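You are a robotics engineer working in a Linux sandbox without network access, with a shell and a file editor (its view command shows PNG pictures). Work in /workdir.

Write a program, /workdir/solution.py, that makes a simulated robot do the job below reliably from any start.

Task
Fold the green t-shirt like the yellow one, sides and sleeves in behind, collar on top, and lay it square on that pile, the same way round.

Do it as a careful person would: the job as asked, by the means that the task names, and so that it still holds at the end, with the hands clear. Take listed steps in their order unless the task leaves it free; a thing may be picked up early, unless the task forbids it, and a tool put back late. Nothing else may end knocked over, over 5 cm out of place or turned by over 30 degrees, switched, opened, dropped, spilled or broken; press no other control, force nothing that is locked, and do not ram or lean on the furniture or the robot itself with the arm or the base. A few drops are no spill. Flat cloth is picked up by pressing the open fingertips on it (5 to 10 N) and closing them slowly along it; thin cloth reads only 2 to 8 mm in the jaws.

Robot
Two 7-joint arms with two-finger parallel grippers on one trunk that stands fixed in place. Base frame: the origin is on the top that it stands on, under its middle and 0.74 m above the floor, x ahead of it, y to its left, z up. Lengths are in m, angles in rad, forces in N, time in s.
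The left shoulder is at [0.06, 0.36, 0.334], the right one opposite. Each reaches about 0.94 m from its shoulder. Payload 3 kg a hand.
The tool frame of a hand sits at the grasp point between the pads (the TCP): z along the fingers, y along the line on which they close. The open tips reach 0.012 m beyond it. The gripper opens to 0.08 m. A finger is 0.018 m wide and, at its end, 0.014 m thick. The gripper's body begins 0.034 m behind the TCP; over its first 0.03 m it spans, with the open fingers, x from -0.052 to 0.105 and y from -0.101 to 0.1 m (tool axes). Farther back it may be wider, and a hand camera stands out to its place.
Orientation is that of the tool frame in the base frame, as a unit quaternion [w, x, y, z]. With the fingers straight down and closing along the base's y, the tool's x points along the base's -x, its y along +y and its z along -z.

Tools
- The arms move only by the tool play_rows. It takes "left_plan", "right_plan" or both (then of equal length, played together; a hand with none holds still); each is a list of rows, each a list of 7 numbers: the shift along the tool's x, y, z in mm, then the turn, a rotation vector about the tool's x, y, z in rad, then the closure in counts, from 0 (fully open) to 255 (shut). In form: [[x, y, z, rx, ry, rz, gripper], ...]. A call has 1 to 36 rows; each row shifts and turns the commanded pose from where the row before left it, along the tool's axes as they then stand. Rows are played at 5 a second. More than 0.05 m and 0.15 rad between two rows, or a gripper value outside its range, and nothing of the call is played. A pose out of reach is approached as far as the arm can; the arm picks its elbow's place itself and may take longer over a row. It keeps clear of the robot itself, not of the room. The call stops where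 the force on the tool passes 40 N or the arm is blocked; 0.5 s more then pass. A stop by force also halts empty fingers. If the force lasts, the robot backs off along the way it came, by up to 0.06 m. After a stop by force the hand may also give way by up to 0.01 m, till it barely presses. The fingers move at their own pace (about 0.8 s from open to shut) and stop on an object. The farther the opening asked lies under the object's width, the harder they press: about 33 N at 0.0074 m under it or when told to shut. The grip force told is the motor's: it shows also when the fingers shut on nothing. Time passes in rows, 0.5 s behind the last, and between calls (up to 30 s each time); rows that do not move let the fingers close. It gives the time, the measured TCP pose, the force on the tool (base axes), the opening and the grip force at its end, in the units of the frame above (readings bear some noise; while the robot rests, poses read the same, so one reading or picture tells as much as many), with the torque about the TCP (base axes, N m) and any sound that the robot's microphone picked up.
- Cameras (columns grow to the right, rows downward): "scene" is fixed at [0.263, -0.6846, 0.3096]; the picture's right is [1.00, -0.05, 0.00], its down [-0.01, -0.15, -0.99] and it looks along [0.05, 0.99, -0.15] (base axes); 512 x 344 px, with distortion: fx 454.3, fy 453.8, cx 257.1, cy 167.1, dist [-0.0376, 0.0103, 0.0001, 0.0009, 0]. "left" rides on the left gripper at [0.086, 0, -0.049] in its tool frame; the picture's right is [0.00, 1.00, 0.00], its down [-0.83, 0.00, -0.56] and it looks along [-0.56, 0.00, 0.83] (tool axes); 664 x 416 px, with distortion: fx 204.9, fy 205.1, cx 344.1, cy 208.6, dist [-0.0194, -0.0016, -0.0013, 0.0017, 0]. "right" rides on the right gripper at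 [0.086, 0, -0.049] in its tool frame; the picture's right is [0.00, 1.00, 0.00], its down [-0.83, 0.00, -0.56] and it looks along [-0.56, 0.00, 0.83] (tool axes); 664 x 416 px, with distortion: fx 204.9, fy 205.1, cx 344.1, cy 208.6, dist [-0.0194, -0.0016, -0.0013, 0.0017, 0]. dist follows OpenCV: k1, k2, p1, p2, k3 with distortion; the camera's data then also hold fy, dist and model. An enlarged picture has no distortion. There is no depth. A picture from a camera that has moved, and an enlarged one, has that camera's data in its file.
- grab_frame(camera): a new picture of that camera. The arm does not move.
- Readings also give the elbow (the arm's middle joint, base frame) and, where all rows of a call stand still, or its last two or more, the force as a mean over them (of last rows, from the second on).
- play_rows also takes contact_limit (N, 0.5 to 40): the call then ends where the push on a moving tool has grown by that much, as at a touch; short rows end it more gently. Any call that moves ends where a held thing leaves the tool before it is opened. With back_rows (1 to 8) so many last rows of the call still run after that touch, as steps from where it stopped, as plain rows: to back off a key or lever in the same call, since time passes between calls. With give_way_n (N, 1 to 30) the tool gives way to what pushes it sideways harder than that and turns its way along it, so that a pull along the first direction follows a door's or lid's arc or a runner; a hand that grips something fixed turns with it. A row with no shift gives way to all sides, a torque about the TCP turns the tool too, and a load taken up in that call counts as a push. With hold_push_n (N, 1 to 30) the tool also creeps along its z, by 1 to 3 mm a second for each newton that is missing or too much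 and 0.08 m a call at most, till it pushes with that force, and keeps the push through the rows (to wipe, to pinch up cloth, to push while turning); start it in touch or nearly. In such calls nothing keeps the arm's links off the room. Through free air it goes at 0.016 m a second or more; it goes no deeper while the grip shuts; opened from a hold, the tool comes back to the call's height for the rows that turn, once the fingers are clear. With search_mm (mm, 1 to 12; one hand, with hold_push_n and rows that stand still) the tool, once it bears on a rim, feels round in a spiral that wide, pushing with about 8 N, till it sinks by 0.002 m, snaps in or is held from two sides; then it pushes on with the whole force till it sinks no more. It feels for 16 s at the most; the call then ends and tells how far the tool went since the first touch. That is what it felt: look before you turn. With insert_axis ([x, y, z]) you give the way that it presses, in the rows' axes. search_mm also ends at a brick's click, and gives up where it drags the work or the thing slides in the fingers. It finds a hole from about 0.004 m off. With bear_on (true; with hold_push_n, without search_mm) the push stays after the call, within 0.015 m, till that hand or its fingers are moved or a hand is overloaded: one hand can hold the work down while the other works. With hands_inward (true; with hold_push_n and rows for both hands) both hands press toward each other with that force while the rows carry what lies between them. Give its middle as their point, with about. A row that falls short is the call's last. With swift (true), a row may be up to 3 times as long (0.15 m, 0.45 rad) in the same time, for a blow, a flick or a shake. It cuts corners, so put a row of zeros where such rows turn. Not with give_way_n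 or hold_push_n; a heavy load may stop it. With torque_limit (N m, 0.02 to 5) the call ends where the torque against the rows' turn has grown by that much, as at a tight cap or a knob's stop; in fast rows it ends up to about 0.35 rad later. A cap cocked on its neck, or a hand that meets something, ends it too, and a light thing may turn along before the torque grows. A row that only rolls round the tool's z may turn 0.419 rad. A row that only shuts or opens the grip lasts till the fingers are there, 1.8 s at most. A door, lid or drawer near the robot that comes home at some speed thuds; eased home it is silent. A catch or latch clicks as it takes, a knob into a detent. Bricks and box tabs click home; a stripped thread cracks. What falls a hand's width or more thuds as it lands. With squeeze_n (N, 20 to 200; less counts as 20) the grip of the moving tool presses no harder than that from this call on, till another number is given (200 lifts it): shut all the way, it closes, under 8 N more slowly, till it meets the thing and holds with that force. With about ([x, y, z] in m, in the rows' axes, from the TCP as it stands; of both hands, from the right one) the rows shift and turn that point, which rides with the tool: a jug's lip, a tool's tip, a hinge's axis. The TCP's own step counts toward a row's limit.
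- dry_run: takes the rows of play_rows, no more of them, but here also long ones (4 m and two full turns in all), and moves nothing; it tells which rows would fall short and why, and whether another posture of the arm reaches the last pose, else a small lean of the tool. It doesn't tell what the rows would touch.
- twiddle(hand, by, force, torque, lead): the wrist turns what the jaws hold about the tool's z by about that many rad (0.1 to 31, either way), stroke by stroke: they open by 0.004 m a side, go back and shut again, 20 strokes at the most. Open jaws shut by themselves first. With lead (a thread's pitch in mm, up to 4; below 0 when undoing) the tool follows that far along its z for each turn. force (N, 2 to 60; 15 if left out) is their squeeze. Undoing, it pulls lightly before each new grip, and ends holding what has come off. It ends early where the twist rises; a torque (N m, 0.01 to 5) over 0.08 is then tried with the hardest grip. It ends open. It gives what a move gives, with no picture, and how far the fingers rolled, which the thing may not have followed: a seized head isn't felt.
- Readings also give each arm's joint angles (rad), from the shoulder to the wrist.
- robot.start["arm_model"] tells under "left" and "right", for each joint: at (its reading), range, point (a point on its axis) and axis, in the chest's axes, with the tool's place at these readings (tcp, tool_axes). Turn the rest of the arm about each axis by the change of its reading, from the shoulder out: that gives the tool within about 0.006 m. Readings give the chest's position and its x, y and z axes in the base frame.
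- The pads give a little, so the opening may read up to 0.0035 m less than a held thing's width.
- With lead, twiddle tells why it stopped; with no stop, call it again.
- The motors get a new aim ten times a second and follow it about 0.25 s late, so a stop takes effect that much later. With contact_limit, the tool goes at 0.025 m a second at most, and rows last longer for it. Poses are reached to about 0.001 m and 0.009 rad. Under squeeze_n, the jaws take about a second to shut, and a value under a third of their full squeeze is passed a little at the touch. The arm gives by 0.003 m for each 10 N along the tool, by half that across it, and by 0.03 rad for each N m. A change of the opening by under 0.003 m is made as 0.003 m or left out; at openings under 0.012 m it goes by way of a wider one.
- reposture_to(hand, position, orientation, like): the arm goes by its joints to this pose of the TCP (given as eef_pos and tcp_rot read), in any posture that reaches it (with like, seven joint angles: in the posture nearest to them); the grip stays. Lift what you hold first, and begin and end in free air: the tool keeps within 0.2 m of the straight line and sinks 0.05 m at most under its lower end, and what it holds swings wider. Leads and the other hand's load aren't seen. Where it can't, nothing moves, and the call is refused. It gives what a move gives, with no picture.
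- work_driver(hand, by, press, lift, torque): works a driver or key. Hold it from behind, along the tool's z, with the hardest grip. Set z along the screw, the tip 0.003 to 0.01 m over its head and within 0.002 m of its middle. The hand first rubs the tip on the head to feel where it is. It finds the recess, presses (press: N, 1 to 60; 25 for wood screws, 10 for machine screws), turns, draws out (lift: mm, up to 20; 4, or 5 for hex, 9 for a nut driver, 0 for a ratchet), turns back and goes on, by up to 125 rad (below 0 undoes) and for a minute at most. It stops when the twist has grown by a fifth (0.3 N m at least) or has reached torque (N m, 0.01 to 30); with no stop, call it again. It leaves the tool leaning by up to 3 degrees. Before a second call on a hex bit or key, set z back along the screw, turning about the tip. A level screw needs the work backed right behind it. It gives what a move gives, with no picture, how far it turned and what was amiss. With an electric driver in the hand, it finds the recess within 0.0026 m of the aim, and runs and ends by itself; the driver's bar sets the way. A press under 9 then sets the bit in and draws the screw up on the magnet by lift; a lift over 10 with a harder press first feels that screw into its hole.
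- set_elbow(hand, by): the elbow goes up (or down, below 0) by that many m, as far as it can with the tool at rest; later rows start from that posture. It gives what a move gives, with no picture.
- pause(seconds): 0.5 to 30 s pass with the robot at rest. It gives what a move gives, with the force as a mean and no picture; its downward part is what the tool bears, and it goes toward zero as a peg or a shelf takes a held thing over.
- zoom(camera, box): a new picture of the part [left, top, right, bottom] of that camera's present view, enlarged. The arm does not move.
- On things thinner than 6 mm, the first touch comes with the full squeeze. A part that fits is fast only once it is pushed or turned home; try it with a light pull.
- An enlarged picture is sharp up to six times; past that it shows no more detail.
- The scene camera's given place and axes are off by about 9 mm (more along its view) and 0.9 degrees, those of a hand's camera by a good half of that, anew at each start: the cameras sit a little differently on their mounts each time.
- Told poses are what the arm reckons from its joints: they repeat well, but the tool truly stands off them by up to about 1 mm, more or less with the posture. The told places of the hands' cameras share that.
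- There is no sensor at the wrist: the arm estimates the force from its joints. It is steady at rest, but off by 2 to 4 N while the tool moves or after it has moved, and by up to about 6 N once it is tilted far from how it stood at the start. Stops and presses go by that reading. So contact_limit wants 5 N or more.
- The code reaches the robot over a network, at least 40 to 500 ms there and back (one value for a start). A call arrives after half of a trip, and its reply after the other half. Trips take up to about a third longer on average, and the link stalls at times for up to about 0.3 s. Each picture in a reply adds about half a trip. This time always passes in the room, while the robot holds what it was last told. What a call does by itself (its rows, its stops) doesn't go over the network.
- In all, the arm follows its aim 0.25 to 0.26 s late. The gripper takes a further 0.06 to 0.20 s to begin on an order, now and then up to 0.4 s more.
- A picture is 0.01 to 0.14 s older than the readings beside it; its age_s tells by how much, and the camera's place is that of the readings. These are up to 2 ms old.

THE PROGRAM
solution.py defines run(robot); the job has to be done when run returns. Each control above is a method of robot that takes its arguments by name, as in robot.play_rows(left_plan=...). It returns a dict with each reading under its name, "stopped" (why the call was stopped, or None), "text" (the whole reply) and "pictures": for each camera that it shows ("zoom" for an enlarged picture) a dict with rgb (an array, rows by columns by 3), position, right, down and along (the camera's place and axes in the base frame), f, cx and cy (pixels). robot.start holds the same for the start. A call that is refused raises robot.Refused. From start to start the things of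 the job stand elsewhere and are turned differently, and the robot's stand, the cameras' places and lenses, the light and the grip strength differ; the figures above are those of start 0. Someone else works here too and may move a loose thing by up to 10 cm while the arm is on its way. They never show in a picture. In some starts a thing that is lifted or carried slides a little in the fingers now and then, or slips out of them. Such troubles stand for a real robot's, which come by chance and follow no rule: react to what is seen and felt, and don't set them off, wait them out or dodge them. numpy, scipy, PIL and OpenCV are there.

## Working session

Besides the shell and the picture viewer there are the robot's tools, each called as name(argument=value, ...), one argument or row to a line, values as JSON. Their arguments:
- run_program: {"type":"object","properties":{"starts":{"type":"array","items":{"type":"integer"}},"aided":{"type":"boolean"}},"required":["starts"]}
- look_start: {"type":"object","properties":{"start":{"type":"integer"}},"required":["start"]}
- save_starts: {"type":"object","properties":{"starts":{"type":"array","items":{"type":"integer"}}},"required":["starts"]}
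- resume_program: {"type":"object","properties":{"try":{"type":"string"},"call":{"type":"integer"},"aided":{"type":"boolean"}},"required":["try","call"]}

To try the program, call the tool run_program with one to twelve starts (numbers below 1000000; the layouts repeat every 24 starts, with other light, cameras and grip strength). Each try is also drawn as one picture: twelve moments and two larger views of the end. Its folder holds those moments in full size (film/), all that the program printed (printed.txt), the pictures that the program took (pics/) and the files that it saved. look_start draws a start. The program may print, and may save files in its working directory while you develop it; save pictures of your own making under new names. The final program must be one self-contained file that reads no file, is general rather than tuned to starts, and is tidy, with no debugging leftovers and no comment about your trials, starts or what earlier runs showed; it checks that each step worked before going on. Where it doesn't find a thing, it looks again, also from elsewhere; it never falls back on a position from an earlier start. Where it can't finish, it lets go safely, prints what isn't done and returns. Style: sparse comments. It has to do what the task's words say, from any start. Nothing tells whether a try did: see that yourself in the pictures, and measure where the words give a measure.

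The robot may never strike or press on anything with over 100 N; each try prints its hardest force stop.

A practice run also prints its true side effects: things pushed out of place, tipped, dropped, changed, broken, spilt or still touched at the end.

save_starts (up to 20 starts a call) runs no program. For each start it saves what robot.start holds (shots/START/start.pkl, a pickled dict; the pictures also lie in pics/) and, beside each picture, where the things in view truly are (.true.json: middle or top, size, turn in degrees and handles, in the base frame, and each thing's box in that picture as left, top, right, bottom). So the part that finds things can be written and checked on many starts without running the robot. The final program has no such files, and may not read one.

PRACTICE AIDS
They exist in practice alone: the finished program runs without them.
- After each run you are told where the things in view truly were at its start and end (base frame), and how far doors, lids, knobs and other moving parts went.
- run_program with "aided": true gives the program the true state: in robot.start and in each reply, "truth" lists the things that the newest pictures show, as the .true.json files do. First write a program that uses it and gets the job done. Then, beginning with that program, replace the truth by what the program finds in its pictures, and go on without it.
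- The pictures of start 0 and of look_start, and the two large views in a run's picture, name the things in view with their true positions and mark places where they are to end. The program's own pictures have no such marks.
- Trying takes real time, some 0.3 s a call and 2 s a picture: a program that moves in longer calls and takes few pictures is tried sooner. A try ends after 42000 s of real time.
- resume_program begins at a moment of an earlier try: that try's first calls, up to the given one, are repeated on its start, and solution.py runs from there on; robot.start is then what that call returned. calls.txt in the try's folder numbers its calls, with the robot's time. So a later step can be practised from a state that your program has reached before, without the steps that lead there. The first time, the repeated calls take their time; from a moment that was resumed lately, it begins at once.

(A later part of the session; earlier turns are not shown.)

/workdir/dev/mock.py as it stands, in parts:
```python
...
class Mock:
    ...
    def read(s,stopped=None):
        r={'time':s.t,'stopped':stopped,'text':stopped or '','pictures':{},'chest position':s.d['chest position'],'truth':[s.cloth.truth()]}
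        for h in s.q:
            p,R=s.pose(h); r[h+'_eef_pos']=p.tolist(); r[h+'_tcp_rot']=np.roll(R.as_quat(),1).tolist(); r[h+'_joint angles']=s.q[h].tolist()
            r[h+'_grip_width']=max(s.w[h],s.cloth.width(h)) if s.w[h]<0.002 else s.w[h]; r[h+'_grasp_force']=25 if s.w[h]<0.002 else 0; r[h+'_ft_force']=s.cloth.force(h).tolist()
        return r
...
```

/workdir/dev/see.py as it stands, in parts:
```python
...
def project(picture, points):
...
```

```bash
cd /workdir; for f in e3 e5 e9 e10 mock tops sheet grid; do echo "#### $f"; cat dev/$f.py; done
```

```text
#### e3


FAST = 0.4
def park(hand):
    return np.array([0.44, SIDE[hand] * 0.50, 0.33]), down(-SIDE[hand] * 0.4, 0.3)

class Job:
    def __init__(self, robot):
        self.robot = robot; self.hands = Hands(robot)

    def peek(self, name):
        keep(name, self.robot.grab_frame(camera='scene'), 'scene')

    def look(self, hand, stay=False, first=(), y=None):
        H = self.hands
        step = {hand: overhead([0.32, SIDE[hand] * 0.03 if y is None else y], 0.62), 'pace': FAST}
        if not stay: step[OTHER[hand]] = park(OTHER[hand])
        plan = list(first) + [step]
        H.best([(0, plan)])
        H.play(plan)
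        r = self.robot.zoom(camera=hand, box=[160, 93, 528, 324])
        self.truth = keep('top', r, 'zoom')
        self.map = flatten(r['pictures']['zoom'], 0.005)
        self.mask = largest(is_green(self.map)); self.P = points_of(self.mask)

    def tip_grip(self, tip, back=0.04):
        near = self.P[np.linalg.norm(self.P - tip, axis=1) < 0.06].mean(0)
        u = unit(near - tip)
        return tip + back * u, heading(u)

    def grips(self, hand, xy, closing, slack=(0, 0.5, -0.5, 1.0, -1.0)):
        out = []
        for dev in slack:
            yaw = SIDE[hand] * ((SIDE[hand] * (closing + dev - np.pi / 2) + 2.3) % np.pi - 2.3)
            for lean in (0, 0.3, 0.55):
                out.append((abs(dev) + lean, down(yaw, lean)))
        return out

    def pinch(self, targets, opening=0.05, height=0.03, also=None, first=()):
        H = self.hands
        def plan(rots):
            return list(first) + [{**{h: (at(targets[h][0], height + 0.07), r, opening) for h, r in rots.items()}, **(also or {}), 'pace': FAST},
                    {h: (at(targets[h][0], 0.016) - r.apply([0, 0, height - 0.016]),) for h, r in rots.items()}]
        cand = {h: self.grips(h, *targets[h]) for h in targets}
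        hs = list(targets)
        if len(hs) == 1:
            options = [(c, plan({hs[0]: r})) for c, r in cand[hs[0]]]
        else:
            H.margins([plan({'left': a[1], 'right': b[1]}) for a, b in zip(cand['left'], cand['right'])])
            top = {}
            for h in hs:
                m = np.min([v for k, v in H.least.items() if k.startswith(h)], 0)
                order = np.argsort([c for c, _ in cand[h]] + 100 * np.maximum(0, 0.02 - m))
                top[h] = [cand[h][i] for i in order[:6]]
            options = [(a[0] + b[0], plan({'left': a[1], 'right': b[1]})) for a in top['left'] for b in top['right']]
        p = H.best(options)
        if p is None: return None
        H.play(p)
        H.play([{**{h: (None, None, 0.0) for h in hs}, 'rows': 5}, {'rows': 1}], hold_push_n=8)
        return all(H.holds(h) for h in hs)

    def hang_and_lay(self, hand, length):
        H = self.hands; s = SIDE[hand]
        p = H.place(hand); R = down(-s * 0.5, 0.2)
        y0 = -s * (length - 0.27)
        top = length + 0.06
        plan = [{hand: (p + [0, 0, 0.1],), OTHER[hand]: park(OTHER[hand])}, {hand: (at([0.37, y0], top), R), 'pace': 0.3}, {'rows': 2},
                {hand: (at([0.37, y0], top - 0.08),)}, {hand: (at([0.37, y0 + s * (length + 0.0)], 0.06),), 'pace': 0.28}]
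        H.best([(0, plan)]); H.play(plan)

    def let_go(self, hands):
        H = self.hands
        return [{**{h: (None, None, 0.05) for h in hands}, 'rows': 3}, {h: (H.place(h) + [0.06 * (H.place(h)[0] < 0.3), 0, 0.08],) for h in hands}]

    def pair_step(self, R0, x, z, half, pitch, y=0.0, **kw):
        return {**{h: (np.array([x, y + SIDE[h] * half, z]), pitched(R0[h], pitch)) for h in HANDS}, **kw}

    def level(self):
        H = self.hands
        d = (H.place('left') - H.place('right'))[:2]
        turn = np.pi / 2 - heading(d)
        R0 = {h: down(heading(H.rot(h).apply([0, 1, 0])) - np.pi / 2 + turn) for h in HANDS}
        return R0, np.linalg.norm(d) / 2, {h: (H.place(h) + [0, 0, 0.06],) for h in HANDS}

    def pair(self, a, b, **kw):
        l, r = sorted([a, b], key=lambda g: -g[0][1])
        ok = self.pinch({'left': l, 'right': r}, **kw)
        if ok is None: ok = self.pinch({'left': r, 'right': l}, **kw)
        return ok

    def hang_stretch_lay(self, length):
        H = self.hands
        R0, half, up = self.level()
        plan = [up, self.pair_step(R0, 0.55, length + 0.02, half, 0, pace=0.3), {'rows': 2}]
        H.best([(0, plan)]); H.play(plan)
        self.peek('hang')
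        H.play([self.pair_step(R0, 0.55, length + 0.02, min(half + 0.07, 0.24), 0)], contact_limit=5)
        self.peek('taut')
        half = (H.place('left') - H.place('right'))[1] / 2 - 0.008
        log('half', half)
        plan = [self.pair_step(R0, 0.55, length - 0.04, half, 0), self.pair_step(R0, 0.2 + max(0, half - 0.15) * 0.6, 0.055, half, 0.6)]
        H.best([(0, plan)]); H.play(plan)

def run(robot):
    J = Job(robot); H = J.hands
    J.look('left')
    c = J.P.mean(0)
    hand = 'right'
    if START % 3 == 0:
        tip = np.array(J.truth['own_corners'][3][:2]); g = J.tip_grip(tip, 0.03); g = (g[0], g[1] + np.pi / 2)
    elif START % 3 == 1:
        tip = J.P[np.argmax(J.P[:, 0])]; g = J.tip_grip(tip, 0.04)
    else:
        tip = J.P[np.argmax(np.linalg.norm(J.P - c, axis=1))]; g = J.tip_grip(tip, 0.04)
    if not J.pinch({hand: g}, 0.06, 0.045, {'left': park('left')}):
        log('first grip failed')
        J.pinch({hand: (0.5 * (c + g[0]), g[1])}, 0.06, 0.05, first=J.let_go([hand]))
    length = 0.42
    for k in range(3):
        J.hang_and_lay(hand, length)
        other = OTHER[hand]
        J.look(other, stay=True)
        held = H.place(hand)[:2]
        d = np.linalg.norm(J.P - held, axis=1); tip = J.P[np.argmax(d)]
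        log('length', d.max())
        g = J.tip_grip(tip)
        done = k >= 1 or d.max() > 0.44
        if done:
            ok = J.pinch({other: g})
        else:
            ok = J.pinch({other: g}, first=J.let_go([hand]), also={hand: park(hand)})
        if not ok:
            log('tip grip failed')
            if not J.pinch({other: J.tip_grip(tip, 0.06)}, 0.06, first=J.let_go([other])): return
        if done: break
        hand = other; length = 0.46
    R0, half, up = J.level()
    plan = [up, J.pair_step(R0, 0.30, 0.34, half, 0.5), {'rows': 2}]
    H.best([(0, plan)]); H.play(plan); J.peek('diag')
    plan = [J.pair_step(R0, 0.28, 0.27, half, 0.55), J.pair_step(R0, 0.48, 0.04, half, 0.0)]
    H.best([(0, plan)]); H.play(plan)
    A, B = H.place('left')[:2], H.place('right')[:2]
    J.look('left', first=J.let_go(HANDS))
    C = J.P[np.argmin(J.P[:, 0])]
    ends = [J.P[np.argmax(J.P @ [0.3, 1])], J.P[np.argmax(J.P @ [0.3, -1])]]
    ends.sort(key=lambda e: np.linalg.norm(e - C))
    E = ends[0] if np.linalg.norm(ends[0] - C) > 0.3 else ends[1]
    log('C', C, 'E', E, np.linalg.norm(E - C))
    if not J.pair(J.tip_grip(C), J.tip_grip(E)):
        log('pair failed')
    else:
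        J.hang_stretch_lay(0.42)
    for k in range(1):
        J.look('left', first=J.let_go(HANDS))
        K = np.array(J.truth['own_corners'])
        sd = ndimage.distance_transform_edt(J.mask) * CELL
        best = None
        for i, j in ((0, 1), (1, 2), (3, 0), (2, 3)):
            a, b = K[i], K[j]
            cost = sum(sd[tuple(np.clip(to_cell(p[:2]).astype(int), 0, [339, 699]))] * 30 + 50 * max(0, p[0] - 0.53) for p in (a, b)) + abs(unit(a - b)[0]) + (1.0 if i == 2 else 0) + 20 * max(0, 0.28 - np.linalg.norm(a - b))
            if best is None or cost < best[0]: best = (cost, a[:2], b[:2], (i, j))
        log('pair', best)
        if J.pair(J.tip_grip(best[1], 0.035), J.tip_grip(best[2], 0.035), opening=0.04):
            J.hang_stretch_lay(0.42)
        else: log('pair failed')
    J.look('left', first=J.let_go(HANDS))
#### e5

def run(robot):
    x = X(robot); H = x.H
    K = np.array([[0.417, -0.206], [0.479, 0.071]])
    e = unit(K[1] - K[0]); n = np.array([-e[1], e[0]])
    T = {'right': K[0] + 0.02 * e + 0.035 * n, 'left': K[1] - 0.02 * e + 0.035 * n}
    x.pinch({h: (T[h], down(yaw_for(h, heading(n)))) for h in HANDS})
    half = np.linalg.norm(T['left'] - T['right']) / 2 + 0.004
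    def both(xx, z, pitch, **kw): return {**{h: (np.array([xx, SIDE[h] * half, z]), pitched(down(-SIDE[h] * np.pi / 2), pitch)) for h in HANDS}, **kw}
    x.go([both(0.40, 0.15, 0), both(0.3, 0.43, 0.4, pace=0.3), {'rows': 3}]); x.peek()
    x.go([both(0.15, 0.39, 0.75), {'rows': 2}, both(0.15, 0.35, 0.75), both(0.46, 0.05, 0), both(0.485, 0.019, 0)]); x.peek()
    x.look(first=x.spread(HANDS))
#### e9

def run(robot):
    x = X(robot); H = x.H
    T = {'right': (np.array([0.162, -0.093]), down(0, 0.35)), 'left': (np.array([0.482, -0.096]), down(-np.pi))}
    first = [{'left': (np.array([0.48, 0.05, 0.25]), down(-np.pi * 0.55)), 'right': (np.array([0.3, -0.22, 0.2]), down(0, 0.35)), 'pace': FAST}]
    if not x.pinch(T, first=first, n=3):
        if not x.pinch({h: v for h, v in T.items() if not H.holds(h)}): return
    def both(c, z, pitch=0, turn=-0.12, half=0.1655, lean=0.0, **kw):
        R = Rot.from_rotvec([0, 0, turn])
        return {**{h: (at(c, z) + R.apply([0, SIDE[h] * half, 0]), R * pitched(down(-SIDE[h] * np.pi / 2, lean * (1.3 if h == 'right' else 0.7)), pitch)) for h in HANDS}, **kw}
    n = direction(-0.12); A = np.array([0.475, -0.02])
    x.go([{h: (H.place(h) + [0.04, 0.05, 0.1],) for h in HANDS}, both([0.43, 0.02], 0.3, 0.3, -1.1), both([0.38, 0.0], 0.37, 0.3, -0.55), both(A - 0.25 * n, 0.35, 0.65), {'rows': 2}]); x.peek()
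    x.go([both(A - 0.25 * n, 0.32, 0.65), both(A - 0.11 * n, 0.15, 0.4, pace=0.18), both(A - 0.025 * n, 0.04, 0.3, pace=0.15), both(A, 0.026, 0.3, pace=0.1)])
    x.look(first=x.loose(HANDS))
    B = A - 0.176 * n
    g = both(B, 0.0, half=0.163, lean=0.2)
    first = [both(B + [0.05, 0], 0.2, half=0.2, pace=FAST)]
    if not x.pinch({h: (g[h][0][:2], g[h][1]) for h in HANDS}, z=0.022, first=first): return
    x.go([both(B + 0.06 * n, 0.10, lean=0.15, pace=0.15), both(B + 0.16 * n, 0.175, pace=0.15), {'rows': 2}]); x.peek()
    x.go([both(B + 0.09 * n, 0.125, -0.1, lean=0.15, pace=0.12), both(B + 0.02 * n, 0.045, -0.1, lean=0.23, pace=0.12), both(B - 0.003 * n, 0.028, -0.1, lean=0.23, pace=0.1)]); x.peek()
    x.look(first=x.loose(HANDS, shift=(0.0, 0, 0.05)) + [both(B + [0.1, 0], 0.15, half=0.18)])
#### e10

def pair(x, y, z, turn, pitch, ll, lr, half=0.072, pr=None, **kw):
    T = Rot.from_rotvec([0, 0, turn]); c = np.array([x, y, z])
    return {'left': (c + T.apply([0, half, 0]), T * pitched(down(-np.pi / 2, -ll), pitch)), 'right': (c + T.apply([0, -half, 0]), T * pitched(down(np.pi / 2, -lr), pitch if pr is None else pr)), **kw}

def run(robot):
    x = X(robot); H = x.H
    first = [{'left': (np.array([0.36, 0.2, 0.25]), down(0)), 'right': (np.array([0.50, -0.25, 0.2]), down(2.5, -0.4)), 'pace': FAST}]
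    t = np.pi / 2 - 0.1
    g = pair(0.385, 0.003, 0, t, 0, 0, 0.33, 0.079)
    if not x.pinch({h: (g[h][0][:2], g[h][1]) for h in HANDS}, 0.05, z=0.025, force=7, first=first): return
    py = 0.435; h = 0.081
    x.go([pair(0.39, 0.003, 0.12, t, 0, 0.0, 0.4, h, pace=0.12), pair(0.41, 0.012, 0.28, 1.2, 0, 0.05, 0.4, h, pace=0.15), pair(0.40, 0.12, 0.32, 0, 0, 0.1, 0.4, h), {'rows': 2}]); x.peek()
    x.go([pair(0.36, py, 0.33, 0, 0.4, 0.1, 0.5, h, 0.2), pair(0.235, py, 0.30, 0, 0.85, 0.1, 0.5, h, 0.65, pace=0.15), {'rows': 2}]); x.peek()
    x.go([pair(0.24, py, 0.26, 0, 0.85, 0.1, 0.5, h, 0.65, pace=0.12), pair(0.335, py, 0.18, 0, 0.6, 0.1, 0.5, h, 0.45, pace=0.12), pair(0.418, py, 0.075, 0, 0.4, 0.1, 0.5, h, 0.3, pace=0.12)])
    x.go(x.loose(HANDS, 0.03, (0.02, 0, 0.06)) + [{'right': (np.array([0.45, 0.0, 0.25]), down(1.0)), 'left': (np.array([0.42, 0.5, 0.25]),), 'pace': FAST}])
    x.look(xy=(0.38, 0.435), height=0.5, box=(230, 100, 458, 243))
#### mock
import sys,os,pickle,importlib.util,time
import numpy as np,cv2
from scipy.spatial.transform import Rotation as Rot
class Static:
    def __init__(s,seed):
        s.poly=np.array([[0.19,0.2],[0.49,0.2],[0.49,-0.08],[0.55,-0.07],[0.58,-0.17],[0.49,-0.21],[0.19,-0.21],[0.10,-0.17],[0.13,-0.07],[0.19,-0.08]])
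    def advance(s,dt,tools): pass
    def width(s,h): return 0.004
    def floor(s,p,R,w): return 0.004
    def force(s,h): return np.zeros(3)
    def draw(s,im,proj): cv2.fillPoly(im,[proj(np.c_[s.poly,np.full(len(s.poly),0.004)]).astype(np.int32)],(45,125,65))
    def truth(s): return {'name':'green t-shirt','own_corners':[[*s.poly[i],0] for i in(0,1,4,7)],'neck':[0.34,-0.22,0],'lies_open':1}
class Refused(Exception): pass
class Mock:
    Refused=Refused
    def __init__(s,S,start,cloth):
        s.S=S; d=pickle.load(open(f'/workdir/shots/{start%24}/start.pkl','rb')); s.d=d; s.cloth=cloth
        s.M={h:S.ArmModel(d['arm_model'][h],np.array(d['chest position'])) for h in S.HANDS}
        s.q={h:np.array(d[h+'_joint angles']) for h in S.HANDS}; s.w={h:0.08 for h in S.HANDS}; s.t=0; s.np=0
        if os.environ.get('STATE'):
            r=pickle.load(open(os.environ['STATE'],'rb'))
            for h in S.HANDS:
                s.q[h]=np.array(r[h+'_joint angles']); s.w[h]=r[h+'_grip_width']
        s.dy=0.1 if start%24==7 else 0
        s.start=dict(s.read(),arm_model=d['arm_model']); s.start['pictures']={c:s.render(c) for c in('scene','left','right')}
    def pose(s,h):
        p,R,_,_=s.M[h].forward(s.q[h][None]); return p[0],Rot.from_matrix(R[0])
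    def read(s,stopped=None):
        r={'time':s.t,'stopped':stopped,'text':stopped or '','pictures':{},'chest position':s.d['chest position'],'truth':[s.cloth.truth()]}
        for h in s.q:
            p,R=s.pose(h); r[h+'_eef_pos']=p.tolist(); r[h+'_tcp_rot']=np.roll(R.as_quat(),1).tolist(); r[h+'_joint angles']=s.q[h].tolist()
            r[h+'_grip_width']=max(s.w[h],s.cloth.width(h)) if s.w[h]<0.002 else s.w[h]; r[h+'_grasp_force']=25 if s.w[h]<0.002 else 0; r[h+'_ft_force']=s.cloth.force(h).tolist()
        return r
    def tick(s,dt):
        s.t+=dt; s.cloth.advance(dt,{h:(*s.pose(h),s.w[h]) for h in s.q})
    def goto(s,h,p,R): s.q[h]=s.M[h].follow(s.q[h],p[None,None],R.as_matrix()[None,None])[0,-1]
    def play_rows(s,left_plan=None,right_plan=None,swift=False,hold_push_n=None,contact_limit=None,**kw):
        plans={h:np.array(p) for h,p in(('left',left_plan),('right',right_plan)) if p is not None}
        n={len(p) for p in plans.values()}; assert len(n)==1; n=n.pop(); assert 1<=n<=36
        assert not(swift and hold_push_n)
        k=3 if swift else 1
        for p in plans.values():
            assert np.linalg.norm(p[:,:3],axis=1).max()<=50*k+1e-6 and np.linalg.norm(p[:,3:6],axis=1).max()<=0.15*k+1e-6 and p[:,6].min()>=0 and p[:,6].max()<=255
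        cur={h:s.pose(h) for h in plans}; stopped=None
        if hold_push_n:
            for h in plans:
                p,R=cur[h]; z=R.apply([0,0,1]); drop=min(0.08,(p[2]-0.012-s.cloth.floor(p,R,s.w[h]))/-z[2]); cur[h]=(p+z*drop,R); s.goto(h,*cur[h])
            s.tick(1.0)
        f0={h:s.cloth.force(h) for h in plans}
        for i in range(n):
            sub=max(2,int(max(np.linalg.norm(p[i,:3]) for p in plans.values())/2.5)) if contact_limit else 2
            for j in range(1,sub+1):
                for h,p in plans.items():
                    s.goto(h,cur[h][0]+cur[h][1].apply(p[i,:3])/1000*j/sub,cur[h][1]*Rot.from_rotvec(p[i,3:6]*j/sub))
                    s.w[h]+=np.clip(0.08*(1-p[i,6]/255)-s.w[h],-0.01,0.01)
                s.tick(0.1)
                if contact_limit and any(np.linalg.norm(s.cloth.force(h)-f0[h])>contact_limit for h in plans): stopped='touch'; break
            if stopped: break
            for h,p in plans.items(): cur[h]=(cur[h][0]+cur[h][1].apply(p[i,:3])/1000,cur[h][1]*Rot.from_rotvec(p[i,3:6]))
        for j in range(8):
            for h,p in plans.items(): s.w[h]+=np.clip(0.08*(1-p[i,6]/255)-s.w[h],-0.01,0.01)
            s.tick(0.1)
        return s.read(stopped)
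    def pause(s,seconds): s.tick(seconds); return s.read()
    def reposture_to(s,hand,position,orientation,like=None):
        if like is not None: s.q[hand]=np.array(like,float)
        for k in range(10): s.goto(hand,np.array(position),Rot.from_quat(np.roll(orientation,-1)))
        s.tick(3); return s.read()
    def render(s,c,box=None):
        pic={k:v for k,v in s.d['pictures'][c].items() if k not in('dist','fy','rgb')}; H,W=s.d['pictures'][c]['rgb'].shape[:2]
        if c!='scene':
            p,R=s.pose(c); pic.update(position=p+R.apply([0.086,0,-0.049]),right=R.apply([0,1,0]),down=R.apply([-0.8287,0,-0.5597]),along=R.apply([-0.5597,0,0.8287]))
        if box is not None:
            k=min(W/(box[2]-box[0]),H/(box[3]-box[1])); cx,cy=(box[0]+box[2])/2,(box[1]+box[3])/2
            pic.update(f=pic['f']*k,cx=W/2+(pic['cx']-cx)*k,cy=H/2+(pic['cy']-cy)*k)
        im=np.full((H,W,3),(190,180,175),np.uint8); proj=lambda P:s.S.project(pic,np.asarray(P,float))
        def rect(x0,x1,y0,y1,z,col):
            v,u=np.indices((H,W)); d=((u-pic['cx'])/pic['f'])[...,None]*pic['right']+((v-pic['cy'])/pic['f'])[...,None]*pic['down']+pic['along']
            t=(z-pic['position'][2])/np.minimum(d[...,2],-1e-6); P=pic['position']+d*t[...,None]
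            im[(P[...,0]>x0)&(P[...,0]<x1)&(P[...,1]>y0+s.dy)&(P[...,1]<y1+s.dy)]=col
        rect(-0.2,0.52,-0.63,0.71,0,(112,88,150)); rect(0.205,0.434,0.348,0.537,0.02,(170,160,150)); rect(0.217,0.434,0.34,0.529,0.042,(205,150,50))
        rect(0.205,0.22,0.38,0.39,0.042,(170,120,40)); rect(0.205,0.22,0.48,0.49,0.042,(170,120,40)); rect(0.25,0.27,0.39,0.48,0.042,(170,120,40))
        s.cloth.draw(im,proj,pic) if hasattr(s.cloth,'x') else s.cloth.draw(im,proj)
        pic['rgb']=im; return pic
    def grab_frame(s,camera,box=None):
        s.tick(0.4); r=s.read(); p=s.render(camera,box); r['pictures']={camera if box is None else 'zoom':p}
        s.np+=1; os.makedirs('pics',exist_ok=True); cv2.imwrite(f'pics/{s.np:03d}_{camera}.png',p['rgb'][:,:,::-1]); return r
    def zoom(s,camera,box): return s.grab_frame(camera,box)
if __name__=='__main__':
    import shutil
    for start in map(int,sys.argv[2:]):
        d=f'/workdir/runs/m_start{start}'; shutil.rmtree(d,ignore_errors=True); os.makedirs(d); os.chdir(d)
        sp=importlib.util.spec_from_file_location('sol','/workdir/solution.py'); S=importlib.util.module_from_spec(sp); sp.loader.exec_module(S)
        if sys.argv[1]=='static': cloth=Static(start)
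        else:
            sys.path.insert(0,'/workdir/dev'); import cloth as C; cloth=C.Cloth(start,sys.argv[1])
        m=Mock(S,start,cloth); t=time.time(); S.run(m); print('start',start,'sim %.0f real %.0f'%(m.t,time.time()-t),cloth.report() if hasattr(cloth,'report') else '')
#### tops
import sys,glob,pickle
exec(open('/workdir/dev/base.py').read()); exec(open('/workdir/dev/see.py').read())
# usage: tops.py RUN starts [slice] [scale]
run=sys.argv[1]; starts=sys.argv[2].split(','); sl=sys.argv[3] if len(sys.argv)>3 else ':'; k=float(sys.argv[4]) if len(sys.argv)>4 else 0.75
rows=[]
for s in starts:
    d=sorted(glob.glob(f'/workdir/runs/{run}_start{s}'))[0]; row=[]
    for f in eval("sorted(glob.glob(d+'/p*_top*.pkl'))["+sl+"]"):
        p,t=pickle.load(open(f,'rb')); im=flatten(p,0.005)[:,:,::-1].copy()
        if t:
            for c,col in zip(t['own_corners']+[t['neck']],[(0,0,255),(0,140,255),(255,255,0),(255,100,0),(255,255,255)]):
                cv2.circle(im,tuple(to_cell(c[:2])[::-1].astype(int)),3,col,-1)
        im=im[20:310,165:505]; im=cv2.resize(im,None,fx=k,fy=k,interpolation=cv2.INTER_AREA if k<1 else cv2.INTER_CUBIC)
        cv2.putText(im,s+':'+f.split('/')[-1][1:3],(3,14),0,0.45,(255,255,255),1); row.append(im)
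    rows.append(row)
if len(sys.argv)>5:
    c=int(sys.argv[5]); a=sum(rows,[]); rows=[a[i:i+c] for i in range(0,len(a),c)]
n=max(map(len,rows)); z=np.zeros_like(next(r for r in rows if r)[0])
cv2.imwrite('/workdir/tmp/a.png',np.vstack([np.hstack(r+[z]*(n-len(r))) for r in rows]))
#### sheet
import sys,glob,cv2,numpy as np
run=sorted(glob.glob(f'/workdir/runs/{sys.argv[1]}*'))[0]
fs=[f for f in sorted(glob.glob(run+'/pics/*.png')) if '/000_' not in f]
if len(sys.argv)>2: fs=eval('fs['+sys.argv[2]+']')
cols=int(sys.argv[3]) if len(sys.argv)>3 else 2
W=1328//cols if cols<3 else 1590//cols;H=W*416//664
ims=[]
for f in fs:
    im=cv2.imread(f); k=min(W/im.shape[1],H/im.shape[0]); im=cv2.resize(im,None,fx=k,fy=k,interpolation=cv2.INTER_AREA)
    c=np.zeros((H,W,3),np.uint8); c[:im.shape[0],:im.shape[1]]=im[:H,:W]
    cv2.putText(c,f.split('/')[-1][:-4],(4,16),0,0.5,(0,0,255),1); ims.append(c)
while len(ims)%cols: ims.append(np.zeros((H,W,3),np.uint8))
cv2.imwrite('/workdir/tmp/a.png',np.vstack([np.hstack(ims[i:i+cols]) for i in range(0,len(ims),cols)]))
#### grid
import sys,glob,pickle
exec(open('/workdir/dev/base.py').read()); exec(open('/workdir/dev/see.py').read())
# usage: grid.py pkl x0 x1 y0 y1 height [px per m]
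p,t=pickle.load(open(sys.argv[1],'rb')); x0,x1,y0,y1,h=map(float,sys.argv[2:7]); k=float(sys.argv[7]) if len(sys.argv)>7 else 1800
X,Y=np.meshgrid(np.arange(x0,x1,1/k),np.arange(y0,y1,1/k),indexing='ij')
uv=project(p,np.dstack([X,Y,np.full(X.shape,h)])).astype(np.float32)
im=cv2.remap(p['rgb'],uv[...,0],uv[...,1],cv2.INTER_CUBIC)[:,:,::-1].copy()
for x in np.arange(np.ceil(x0/0.05)*0.05,x1,0.05):
    cv2.putText(im,'%.2f'%x,(0,int((x-x0)*k)+4),0,0.4,(255,255,255),1)
    for y in np.arange(np.ceil(y0/0.05)*0.05,y1,0.05):
        cv2.drawMarker(im,(int((y-y0)*k),int((x-x0)*k)),(255,255,255),0,5,1)
for y in np.arange(np.ceil(y0/0.05)*0.05,y1,0.05): cv2.putText(im,'%.2f'%y,(int((y-y0)*k)-14,10),0,0.4,(255,255,255),1)
if t:
    for c in t['own_corners']+[t['neck']]: cv2.circle(im,(int((c[1]-y0)*k),int((c[0]-x0)*k)),4,(0,0,255),-1)
cv2.imwrite('/workdir/tmp/a.png',im)
```

```bash
cd /workdir; ls runs/007_start0 runs/011_start3 runs/015_start3 runs/016_start3; cat runs/007_start0/log.txt | cut -c1-260 | head -120
```

```text
runs/007_start0:
calls.txt
film
film.png
log.txt
p01_top.pkl
p02_top.pkl
p03_top.pkl
p04_diag.pkl
p05_top.pkl
p06_hang.pkl
p07_taut.pkl
p08_top.pkl
p09_top.pkl
pics
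printed.txt
solution.py

runs/011_start3:
calls.txt
film
film.png
log.txt
p01_scene.pkl
p02_scene.pkl
p03_top.pkl
pics
printed.txt
solution.py
state.pkl

runs/015_start3:
calls.txt
film
film.png
log.txt
p01_scene.pkl
p02_top.pkl
p03_scene.pkl
p04_scene.pkl
p05_top.pkl
pics
printed.txt
solution.py
state.pkl

runs/016_start3:
calls.txt
film
film.png
log.txt
p01_scene.pkl
p02_scene.pkl
p03_top.pkl
pics
printed.txt
solution.py
state.pkl
plan 1 cost 0.00 margin 0.050 left reach
  t=2.7 real=9 n=6 swift l:[0.364 0.03  0.531] miss=0.000 w=0.0800 F=[-1.   2.   0.2] q=[ 0.3 -0.   0.3  1.6  0.4  2.1  0.7] r:[ 0.441 -0.498  0.33 ] miss=0.002 w=0.0800 F=[-0.4  1.8  0.7] q=[ 0.1 -0.3 -0.3  2.4 -0.3  1.3 -0.5]
pic 1 top {'own_corners': [[0.268, 0.04, 0.003], [0.212, 0.013, 0.002], [0.185, 0.081, 0.001], [0.258, -0.098, 0.002]], 'neck': [0.17, -0.016, 0.002], 'lies_open': 0.22}
plan 15 cost 0.55 margin 0.021 right joints
  t=6.8 real=93 n=9 swift l:[0.44  0.5   0.329] miss=0.001 w=0.0800 F=[-0.9 -1.1  1.5] q=[-0.  -0.3 -0.2  2.4 -0.3  1.3 -0.5] r:[ 0.249 -0.056  0.042] miss=0.003 w=0.0600 F=[-2.6  2.9 -1.7] q=[ 0.8  0.4  0.3  2.5 -0.6  0.9 -0.1]
  t=10.9 real=393 n=6 hold_push_n r:[ 0.25  -0.065  0.025] miss=0.019 w=0.0043 F=[-2.4  4.1  5.2] q=[ 0.8  0.4  0.3  2.5 -0.6  0.8 -0.1]
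plan 1 cost 0.00 margin 0.018 right joints
  t=17.0 real=648 n=25 swift l:[0.44 0.5  0.33] miss=0.001 w=0.0800 F=[-0.4 -1.1  0.6] q=[-0.  -0.3 -0.2  2.3 -0.3  1.3 -0.5] r:[ 0.369 -0.272  0.059] miss=0.003 w=0.0040 F=[-2.  3.  0.] q=[ 0.3  0.1  0.   2.8 -0.1  0.4 -0.1]
plan 1 cost 0.00 margin 0.018 right joints
  t=19.5 real=753 n=7 swift l:[0.363 0.031 0.531] miss=0.001 w=0.0800 F=[-0.7  1.  -0.6] q=[ 0.3 -0.   0.3  1.6  0.4  2.   0.7]
pic 2 top {'own_corners': [[0.433, -0.161, 0.002], [0.441, -0.065, 0.012], [0.379, 0.055, 0.009], [0.428, -0.053, 0.002]], 'neck': [0.344, -0.036, 0.002], 'lies_open': 0.32}
length 0.33112017455902615
plan 15 cost 0.00 margin 0.017 right joints
  t=24.2 real=888 n=13 swift l:[0.379 0.016 0.03 ] miss=0.007 w=0.0500 F=[-0.8 -0.7  1.2] q=[ 0.5  0.4  0.2  2.5 -0.3  0.3  0.7] r:[ 0.44  -0.5    0.329] miss=0.001 w=0.0500 F=[-2.2 -0.5  0.1] q=[ 0.  -0.3 -0.3  2.4 -0.3  1.3 -0.5]
  t=37.5 real=1487 n=6 hold_push_n l:[0.379 0.015 0.015] miss=0.015 w=0.0037 F=[-0.5 -2.1  8.1] q=[ 0.6  0.5  0.2  2.4 -0.4  0.2  0.7]
plan 1 cost 0.00 margin 0.019 left joints
  t=43.9 real=1661 n=26 swift l:[0.369 0.271 0.057] miss=0.003 w=0.0035 F=[-1.1  0.2  0.8] q=[ 0.1  0.1  0.2  2.8 -0.2  0.4 -0.1] r:[ 0.441 -0.5    0.33 ] miss=0.001 w=0.0500 F=[-3.1  1.3  0.6] q=[ 0.  -0.3 -0.3  2.3 -0.3  1.3 -0.5]
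plan 1 cost 0.00 margin 0.019 left joints
  t=46.2 real=1724 n=7 swift r:[ 0.361 -0.03   0.53 ] miss=0.003 w=0.0500 F=[-3.2  0.7 -1.2] q=[ 0.3 -0.   0.3  1.6  0.4  2.   0.7]
pic 3 top {'own_corners': [[0.383, -0.16, 0.002], [0.445, 0.033, 0.002], [0.365, 0.293, 0.035], [0.364, -0.082, 0.012]], 'neck': [0.278, 0.099, 0.002], 'lies_open': 0.4}
length 0.43705930947641425
plan 15 cost 0.00 margin 0.019 left joints
  t=49.3 real=1803 n=8 swift r:[ 0.368 -0.121  0.029] miss=0.007 w=0.0500 F=[-2.4  2.1 -0.9] q=[ 0.4  0.3  0.2  2.7 -0.3  0.1  0.8]
  t=57.2 real=2042 n=6 hold_push_n r:[ 0.369 -0.121  0.017] miss=0.012 w=0.0032 F=[-2.3  5.9  8.1] q=[ 0.5  0.4  0.1  2.7 -0.3  0.1  0.8]
plan 1 cost 0.00 margin 0.017 left joints
  t=60.3 real=2119 n=11  l:[0.3   0.195 0.34 ] miss=0.001 w=0.0035 F=[-1.6 -0.3 -0.4] q=[ 0.3 -0.5  0.2  2.5  0.3  1.6 -0.2] r:[ 0.3   -0.193  0.338] miss=0.003 w=0.0027 F=[-1.4  0.9 -1.7] q=[ 0.2 -0.5  0.2  2.5  0.3  1.6  0.2]
pic 4 diag {'own_corners': [[0.291, -0.207, 0.275], [0.323, -0.045, 0.122], [0.293, 0.215, 0.322], [0.258, -0.097, 0.036]], 'neck': [0.248, 0.134, 0.133], 'lies_open': 0.23}
plan 1 cost 0.00 margin 0.032 left joints
  t=63.8 real=2187 n=9  l:[0.48  0.196 0.039] miss=0.001 w=0.0035 F=[ 0.  -1.3  1.4] q=[ 0.2  0.4  0.1  2.5 -0.1  0.3 -0. ] r:[ 0.48  -0.196  0.04 ] miss=0.000 w=0.0027 F=[-1.5  2.1 -2.3] q=[ 0.2  0.4  0.1  2.5 -0.2  0.2  0.4]
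plan 1 cost 0.00 margin 0.040 right joints
  t=67.7 real=2234 n=11 swift l:[0.362 0.031 0.531] miss=0.002 w=0.0495 F=[-1.2 -0.6  0.4] q=[ 0.3 -0.1  0.3  1.6  0.4  2.   0.7] r:[ 0.439 -0.501  0.329] miss=0.002 w=0.0498 F=[-2.8  1.8 -0.8] q=[-0.2 -0.3 -0.1  2.4 -0.2  1.3 -0.6]
pic 5 top {'own_corners': [[0.447, -0.21, 0.002], [0.331, -0.047, 0.002], [0.492, 0.22, 0.003], [0.265, -0.099, 0.004]], 'neck': [0.269, 0.143, 0.002], 'lies_open': 0.63}
C [ 0.236 -0.006] E [ 0.518 -0.202] 0.3434239362653687
plan 36 cost 0.00 margin 0.034 left joints
  t=71.0 real=2256 n=8 swift l:[0.269 0.001 0.031] miss=0.006 w=0.0495 F=[-0.8  0.1  1.8] q=[ 0.7  0.4  0.3  2.6 -0.4  0.2 -0. ] r:[ 0.485 -0.179  0.027] miss=0.004 w=0.0498 F=[0.2 2.8 0.3] q=[ 0.2  0.4  0.1  2.5 -0.2  0.2 -0.3]
  t=78.8 real=2433 n=6 hold_push_n l:[0.27  0.    0.018] miss=0.014 w=0.0035 F=[-1.  -0.9  8.1] q=[ 0.7  0.4  0.2  2.6 -0.5  0.2 -0. ] r:[ 0.485 -0.179  0.015] miss=0.012 w=0.0045 F=[-1.6  3.5  8.4] q=[ 0.2  0.5  0.1  2.5 -0.2  0.2 -0.3]
plan 1 cost 0.00 margin 0.035 left joints
  t=82.1 real=2503 n=12 swift l:[0.549 0.14  0.438] miss=0.002 w=0.0035 F=[ 0.5 -1.6  0.3] q=[ 0.2 -0.1  0.2  1.9  0.   1.3 -1.9] r:[ 0.551 -0.14   0.438] miss=0.003 w=0.0040 F=[-1.3  2.2  0.4] q=[ 0.2 -0.1  0.2  1.9  0.   1.3  0.4]
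pic 6 hang {'own_corners': [[0.51, -0.132, 0.404], [0.543, -0.12, 0.205], [0.605, 0.116, 0.097], [0.505, 0.114, 0.335]], 'neck': [0.576, 0.218, 0.326], 'lies_open': 0.26}
  t=84.8 real=2550 n=2 contact_limit l:[0.549 0.157 0.439] miss=0.053 w=0.0035 F=[-0.4 -3.7  0.6] q=[ 0.2 -0.1  0.2  1.9  0.   1.3 -1.9] r:[ 0.55  -0.158  0.439] miss=0.052 w=0.0040 F=[-2.2  6.2  0.4] q=[ 0.2 -0.1  0.2  1.9  0.   1.3  0.3]
    !! ["stopped in row 1 (right hand): the force on the tool changed by as much as was asked; the commanded pose now lies on the row's line, as far along as the tool got"]
pic 7 taut {'own_corners': [[0.508, -0.146, 0.407], [0.55, -0.113, 0.206], [0.61, 0.103, 0.107], [0.505, 0.129, 0.336]], 'neck': [0.584, 0.222, 0.322], 'lies_open': 0.25}
half 0.1499
plan 1 cost 0.00 margin 0.015 right joints
  t=89.0 real=2631 n=13  l:[0.199 0.152 0.057] miss=0.003 w=0.0035 F=[-0.1 -0.9  1.3] q=[ 0.4  0.1  0.4  2.9  0.6  0.7 -2. ] r:[ 0.2   -0.151  0.054] miss=0.002 w=0.0040 F=[-3.   6.3 -0.7] q=[0.4 0.1 0.4 2.9 0.6 0.7 0.2]
plan 1 cost 0.00 margin 0.015 left joints
  t=99.4 real=2741 n=15 swift l:[0.365 0.03  0.531] miss=0.001 w=0.0505 F=[-1.2  0.5  0.8] q=[ 0.2 -0.   0.4  1.6  0.4  2.1  0.7] r:[ 0.44  -0.498  0.33 ] miss=0.002 w=0.0500 F=[-1.9  2.1 -0.2] q=[-0.1 -0.3 -0.2  2.4 -0.2  1.3 -0.6]
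pic 8 top {'own_corners': [[0.147, -0.138, 0.003], [0.395, -0.116, 0.013], [0.522, 0.113, 0.006], [0.194, 0.086, 0.001]], 'neck': [0.292, 0.23, 0.002], 'lies_open': 0.77}
pair (np.float64(1.2700394719599548), array([ 0.395, -0.116]), array([0.522, 0.113]), (1, 2))
plan 36 cost 0.00 margin 0.022 right joints
  t=103.2 real=2769 n=8 swift l:[0.486 0.104 0.03 ] miss=0.002 w=0.0395 F=[-0.3 -0.3  1.1] q=[ 0.2  0.5  0.3  2.4 -0.4  0.3 -0.5] r:[ 0.365 -0.096  0.03 ] miss=0.002 w=0.0400 F=[-0.7  0.7 -0.5] q=[ 0.5  0.3  0.1  2.7 -0.3  0.1  0. ]
  t=106.4 real=2810 n=6 hold_push_n l:[0.485 0.103 0.016] miss=0.014 w=0.0000 F=[-0.6  0.3  1.6] q=[ 0.2  0.5  0.2  2.3 -0.4  0.3 -0.5] r:[ 0.366 -0.095  0.016] miss=0.014 w=0.0000 F=[-3.1  2.2  7.4] q=[ 0.5  0.4  0.1  2.6 -0.3  0.1  0. ]
pair failed
plan 1 cost 0.00 margin 0.022 right joints
  t=111.2 real=2869 n=11 swift l:[0.363 0.03  0.531] miss=0.001 w=0.0500 F=[0.6 0.8 0.7] q=[ 0.2 -0.   0.5  1.6  0.4  2.   0.7] r:[ 0.439 -0.5    0.328] miss=0.002 w=0.0498 F=[-3.5  1.9  0.7] q=[-0.2 -0.3 -0.1  2.4 -0.2  1.3 -0.6]
pic 9 top {'own_corners': [[0.147, -0.138, 0.003], [0.385, -0.107, 0.003], [0.524, 0.114, 0.005], [0.194, 0.086, 0.001]], 'neck': [0.292, 0.23, 0.002], 'lies_open': 0.76}
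```

```bash
cd /workdir; python3 dev/tops.py 007 0,1,2,3,4,5 ':' 0.72; cp tmp/a.png tmp/b1.png; python3 dev/tops.py 007 6,7,8,9,10,11 ':' 0.72; cp tmp/a.png tmp/b2.png
```

```text
(no output)
```

View /workdir/tmp/b1.png

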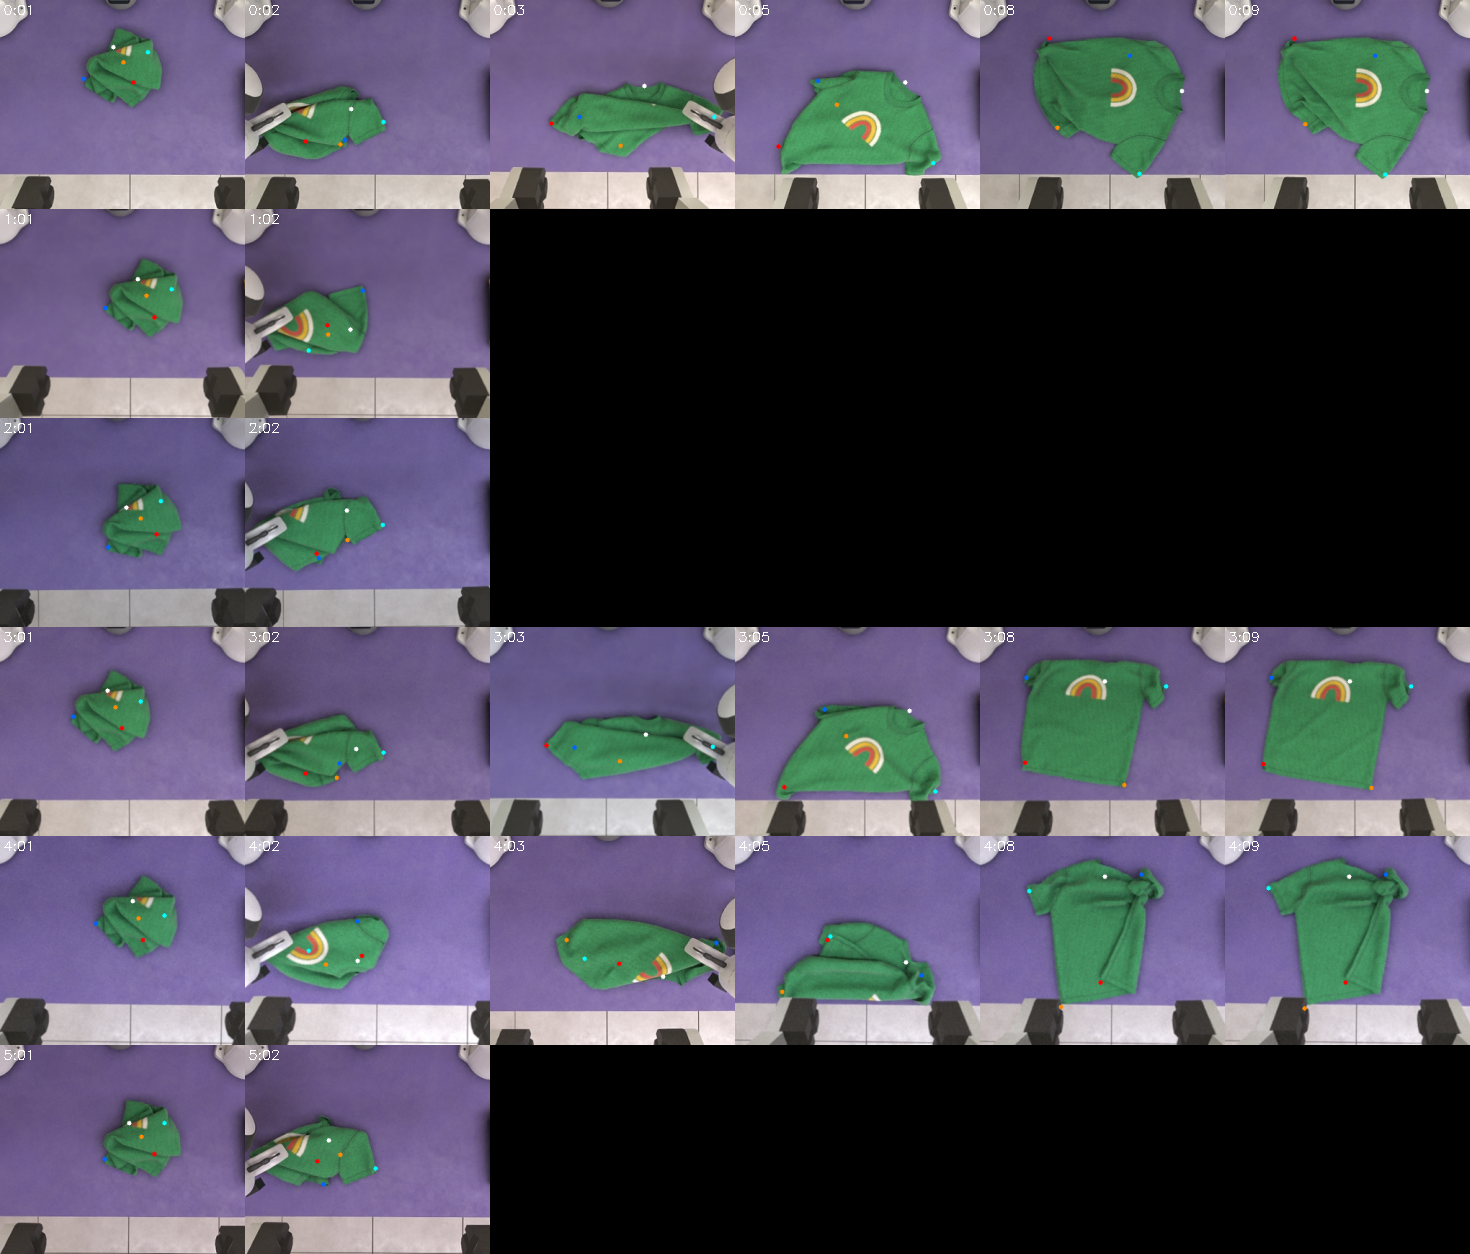

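View /workdir/tmp/b2.png

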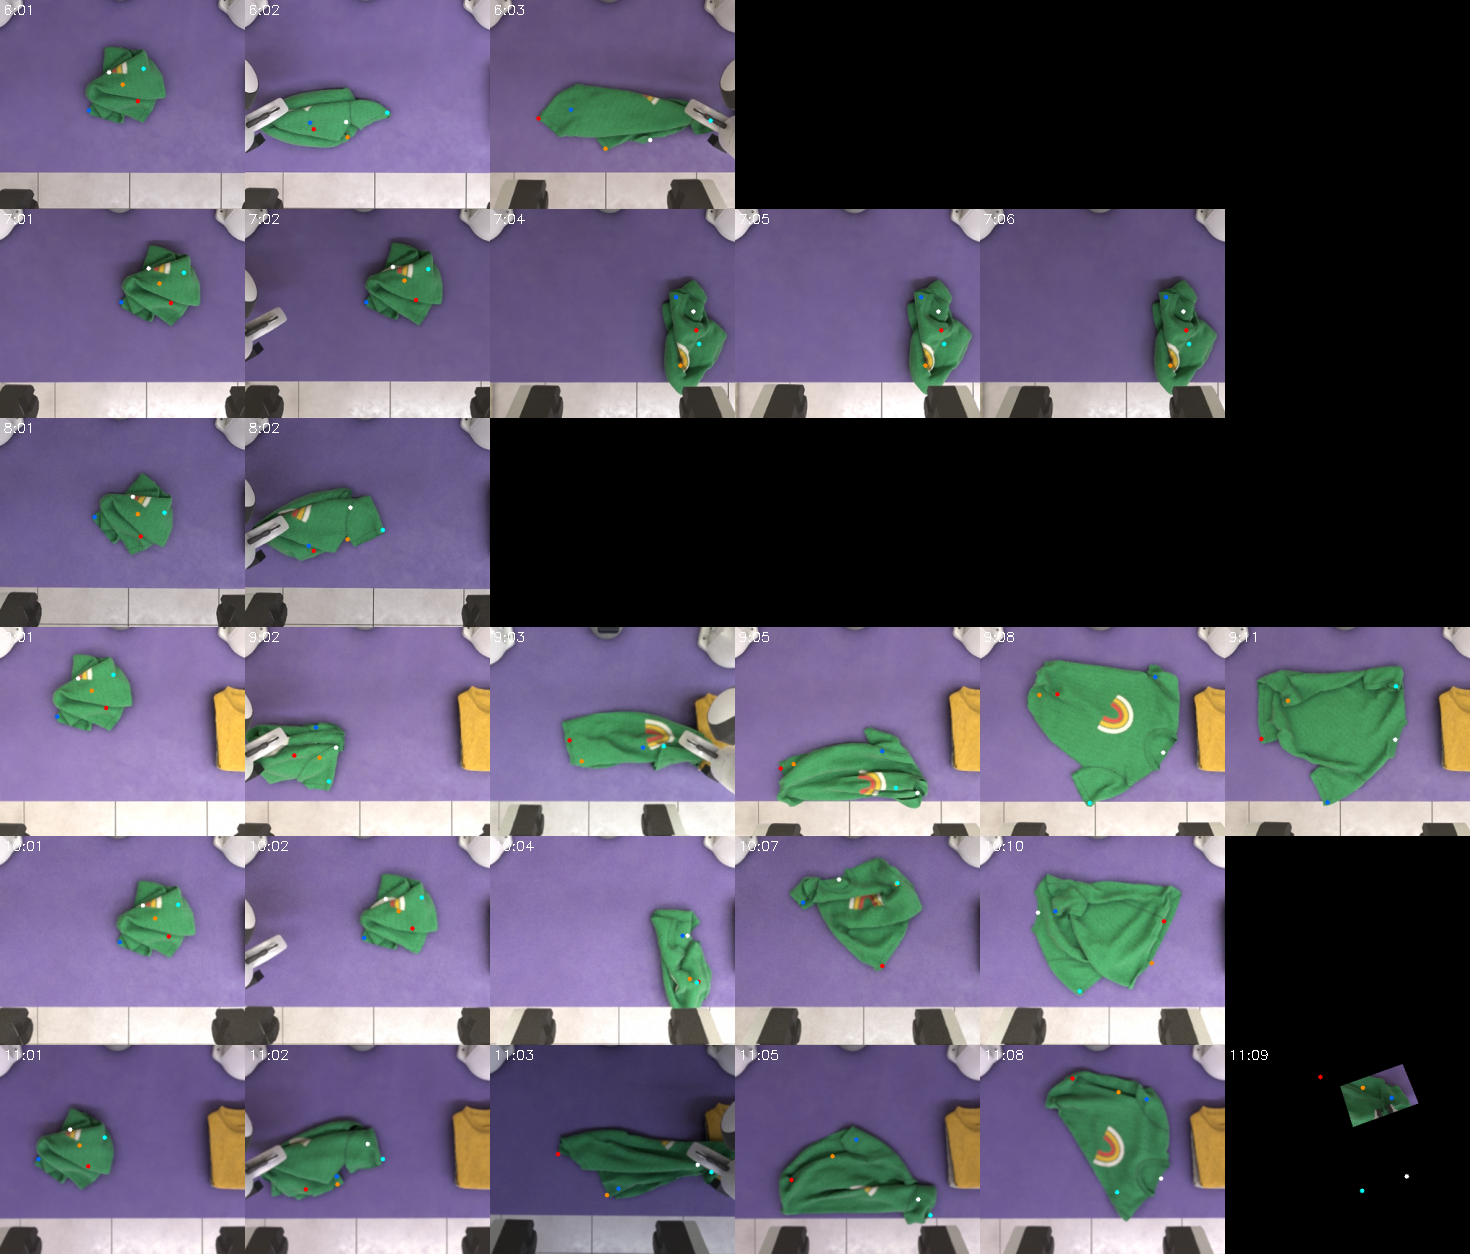

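```bash
cd /workdir; cat > tmp/v.py <<'E'
import sys,pickle
exec(open('/workdir/dev/base.py').read()); exec(open('/workdir/dev/see.py').read())
ims=[]
for f in sys.argv[1:]:
    p,t=pickle.load(open('/workdir/runs/'+f,'rb'))
    k=1150
    X,Y=np.meshgrid(np.arange(0.05,0.56,1/k),np.arange(-0.29,0.29,1/k),indexing='ij')
    uv=project(p,np.dstack([X,Y,np.full(X.shape,0.004)])).astype(np.float32)
    ims.append(cv2.remap(p['rgb'],uv[...,0],uv[...,1],cv2.INTER_CUBIC)[:,:,::-1])
while len(ims)%2: ims.append(0*ims[0])
cv2.imwrite('/workdir/tmp/a.png',np.vstack([np.hstack(ims[i:i+2]) for i in range(0,len(ims),2)]))
E
python3 tmp/v.py 011_start3/p03_top.pkl 007_start4/p08_top.pkl 007_start3/p05_top.pkl 007_start11/p05_top.pkl
```

```text
(no output)
```

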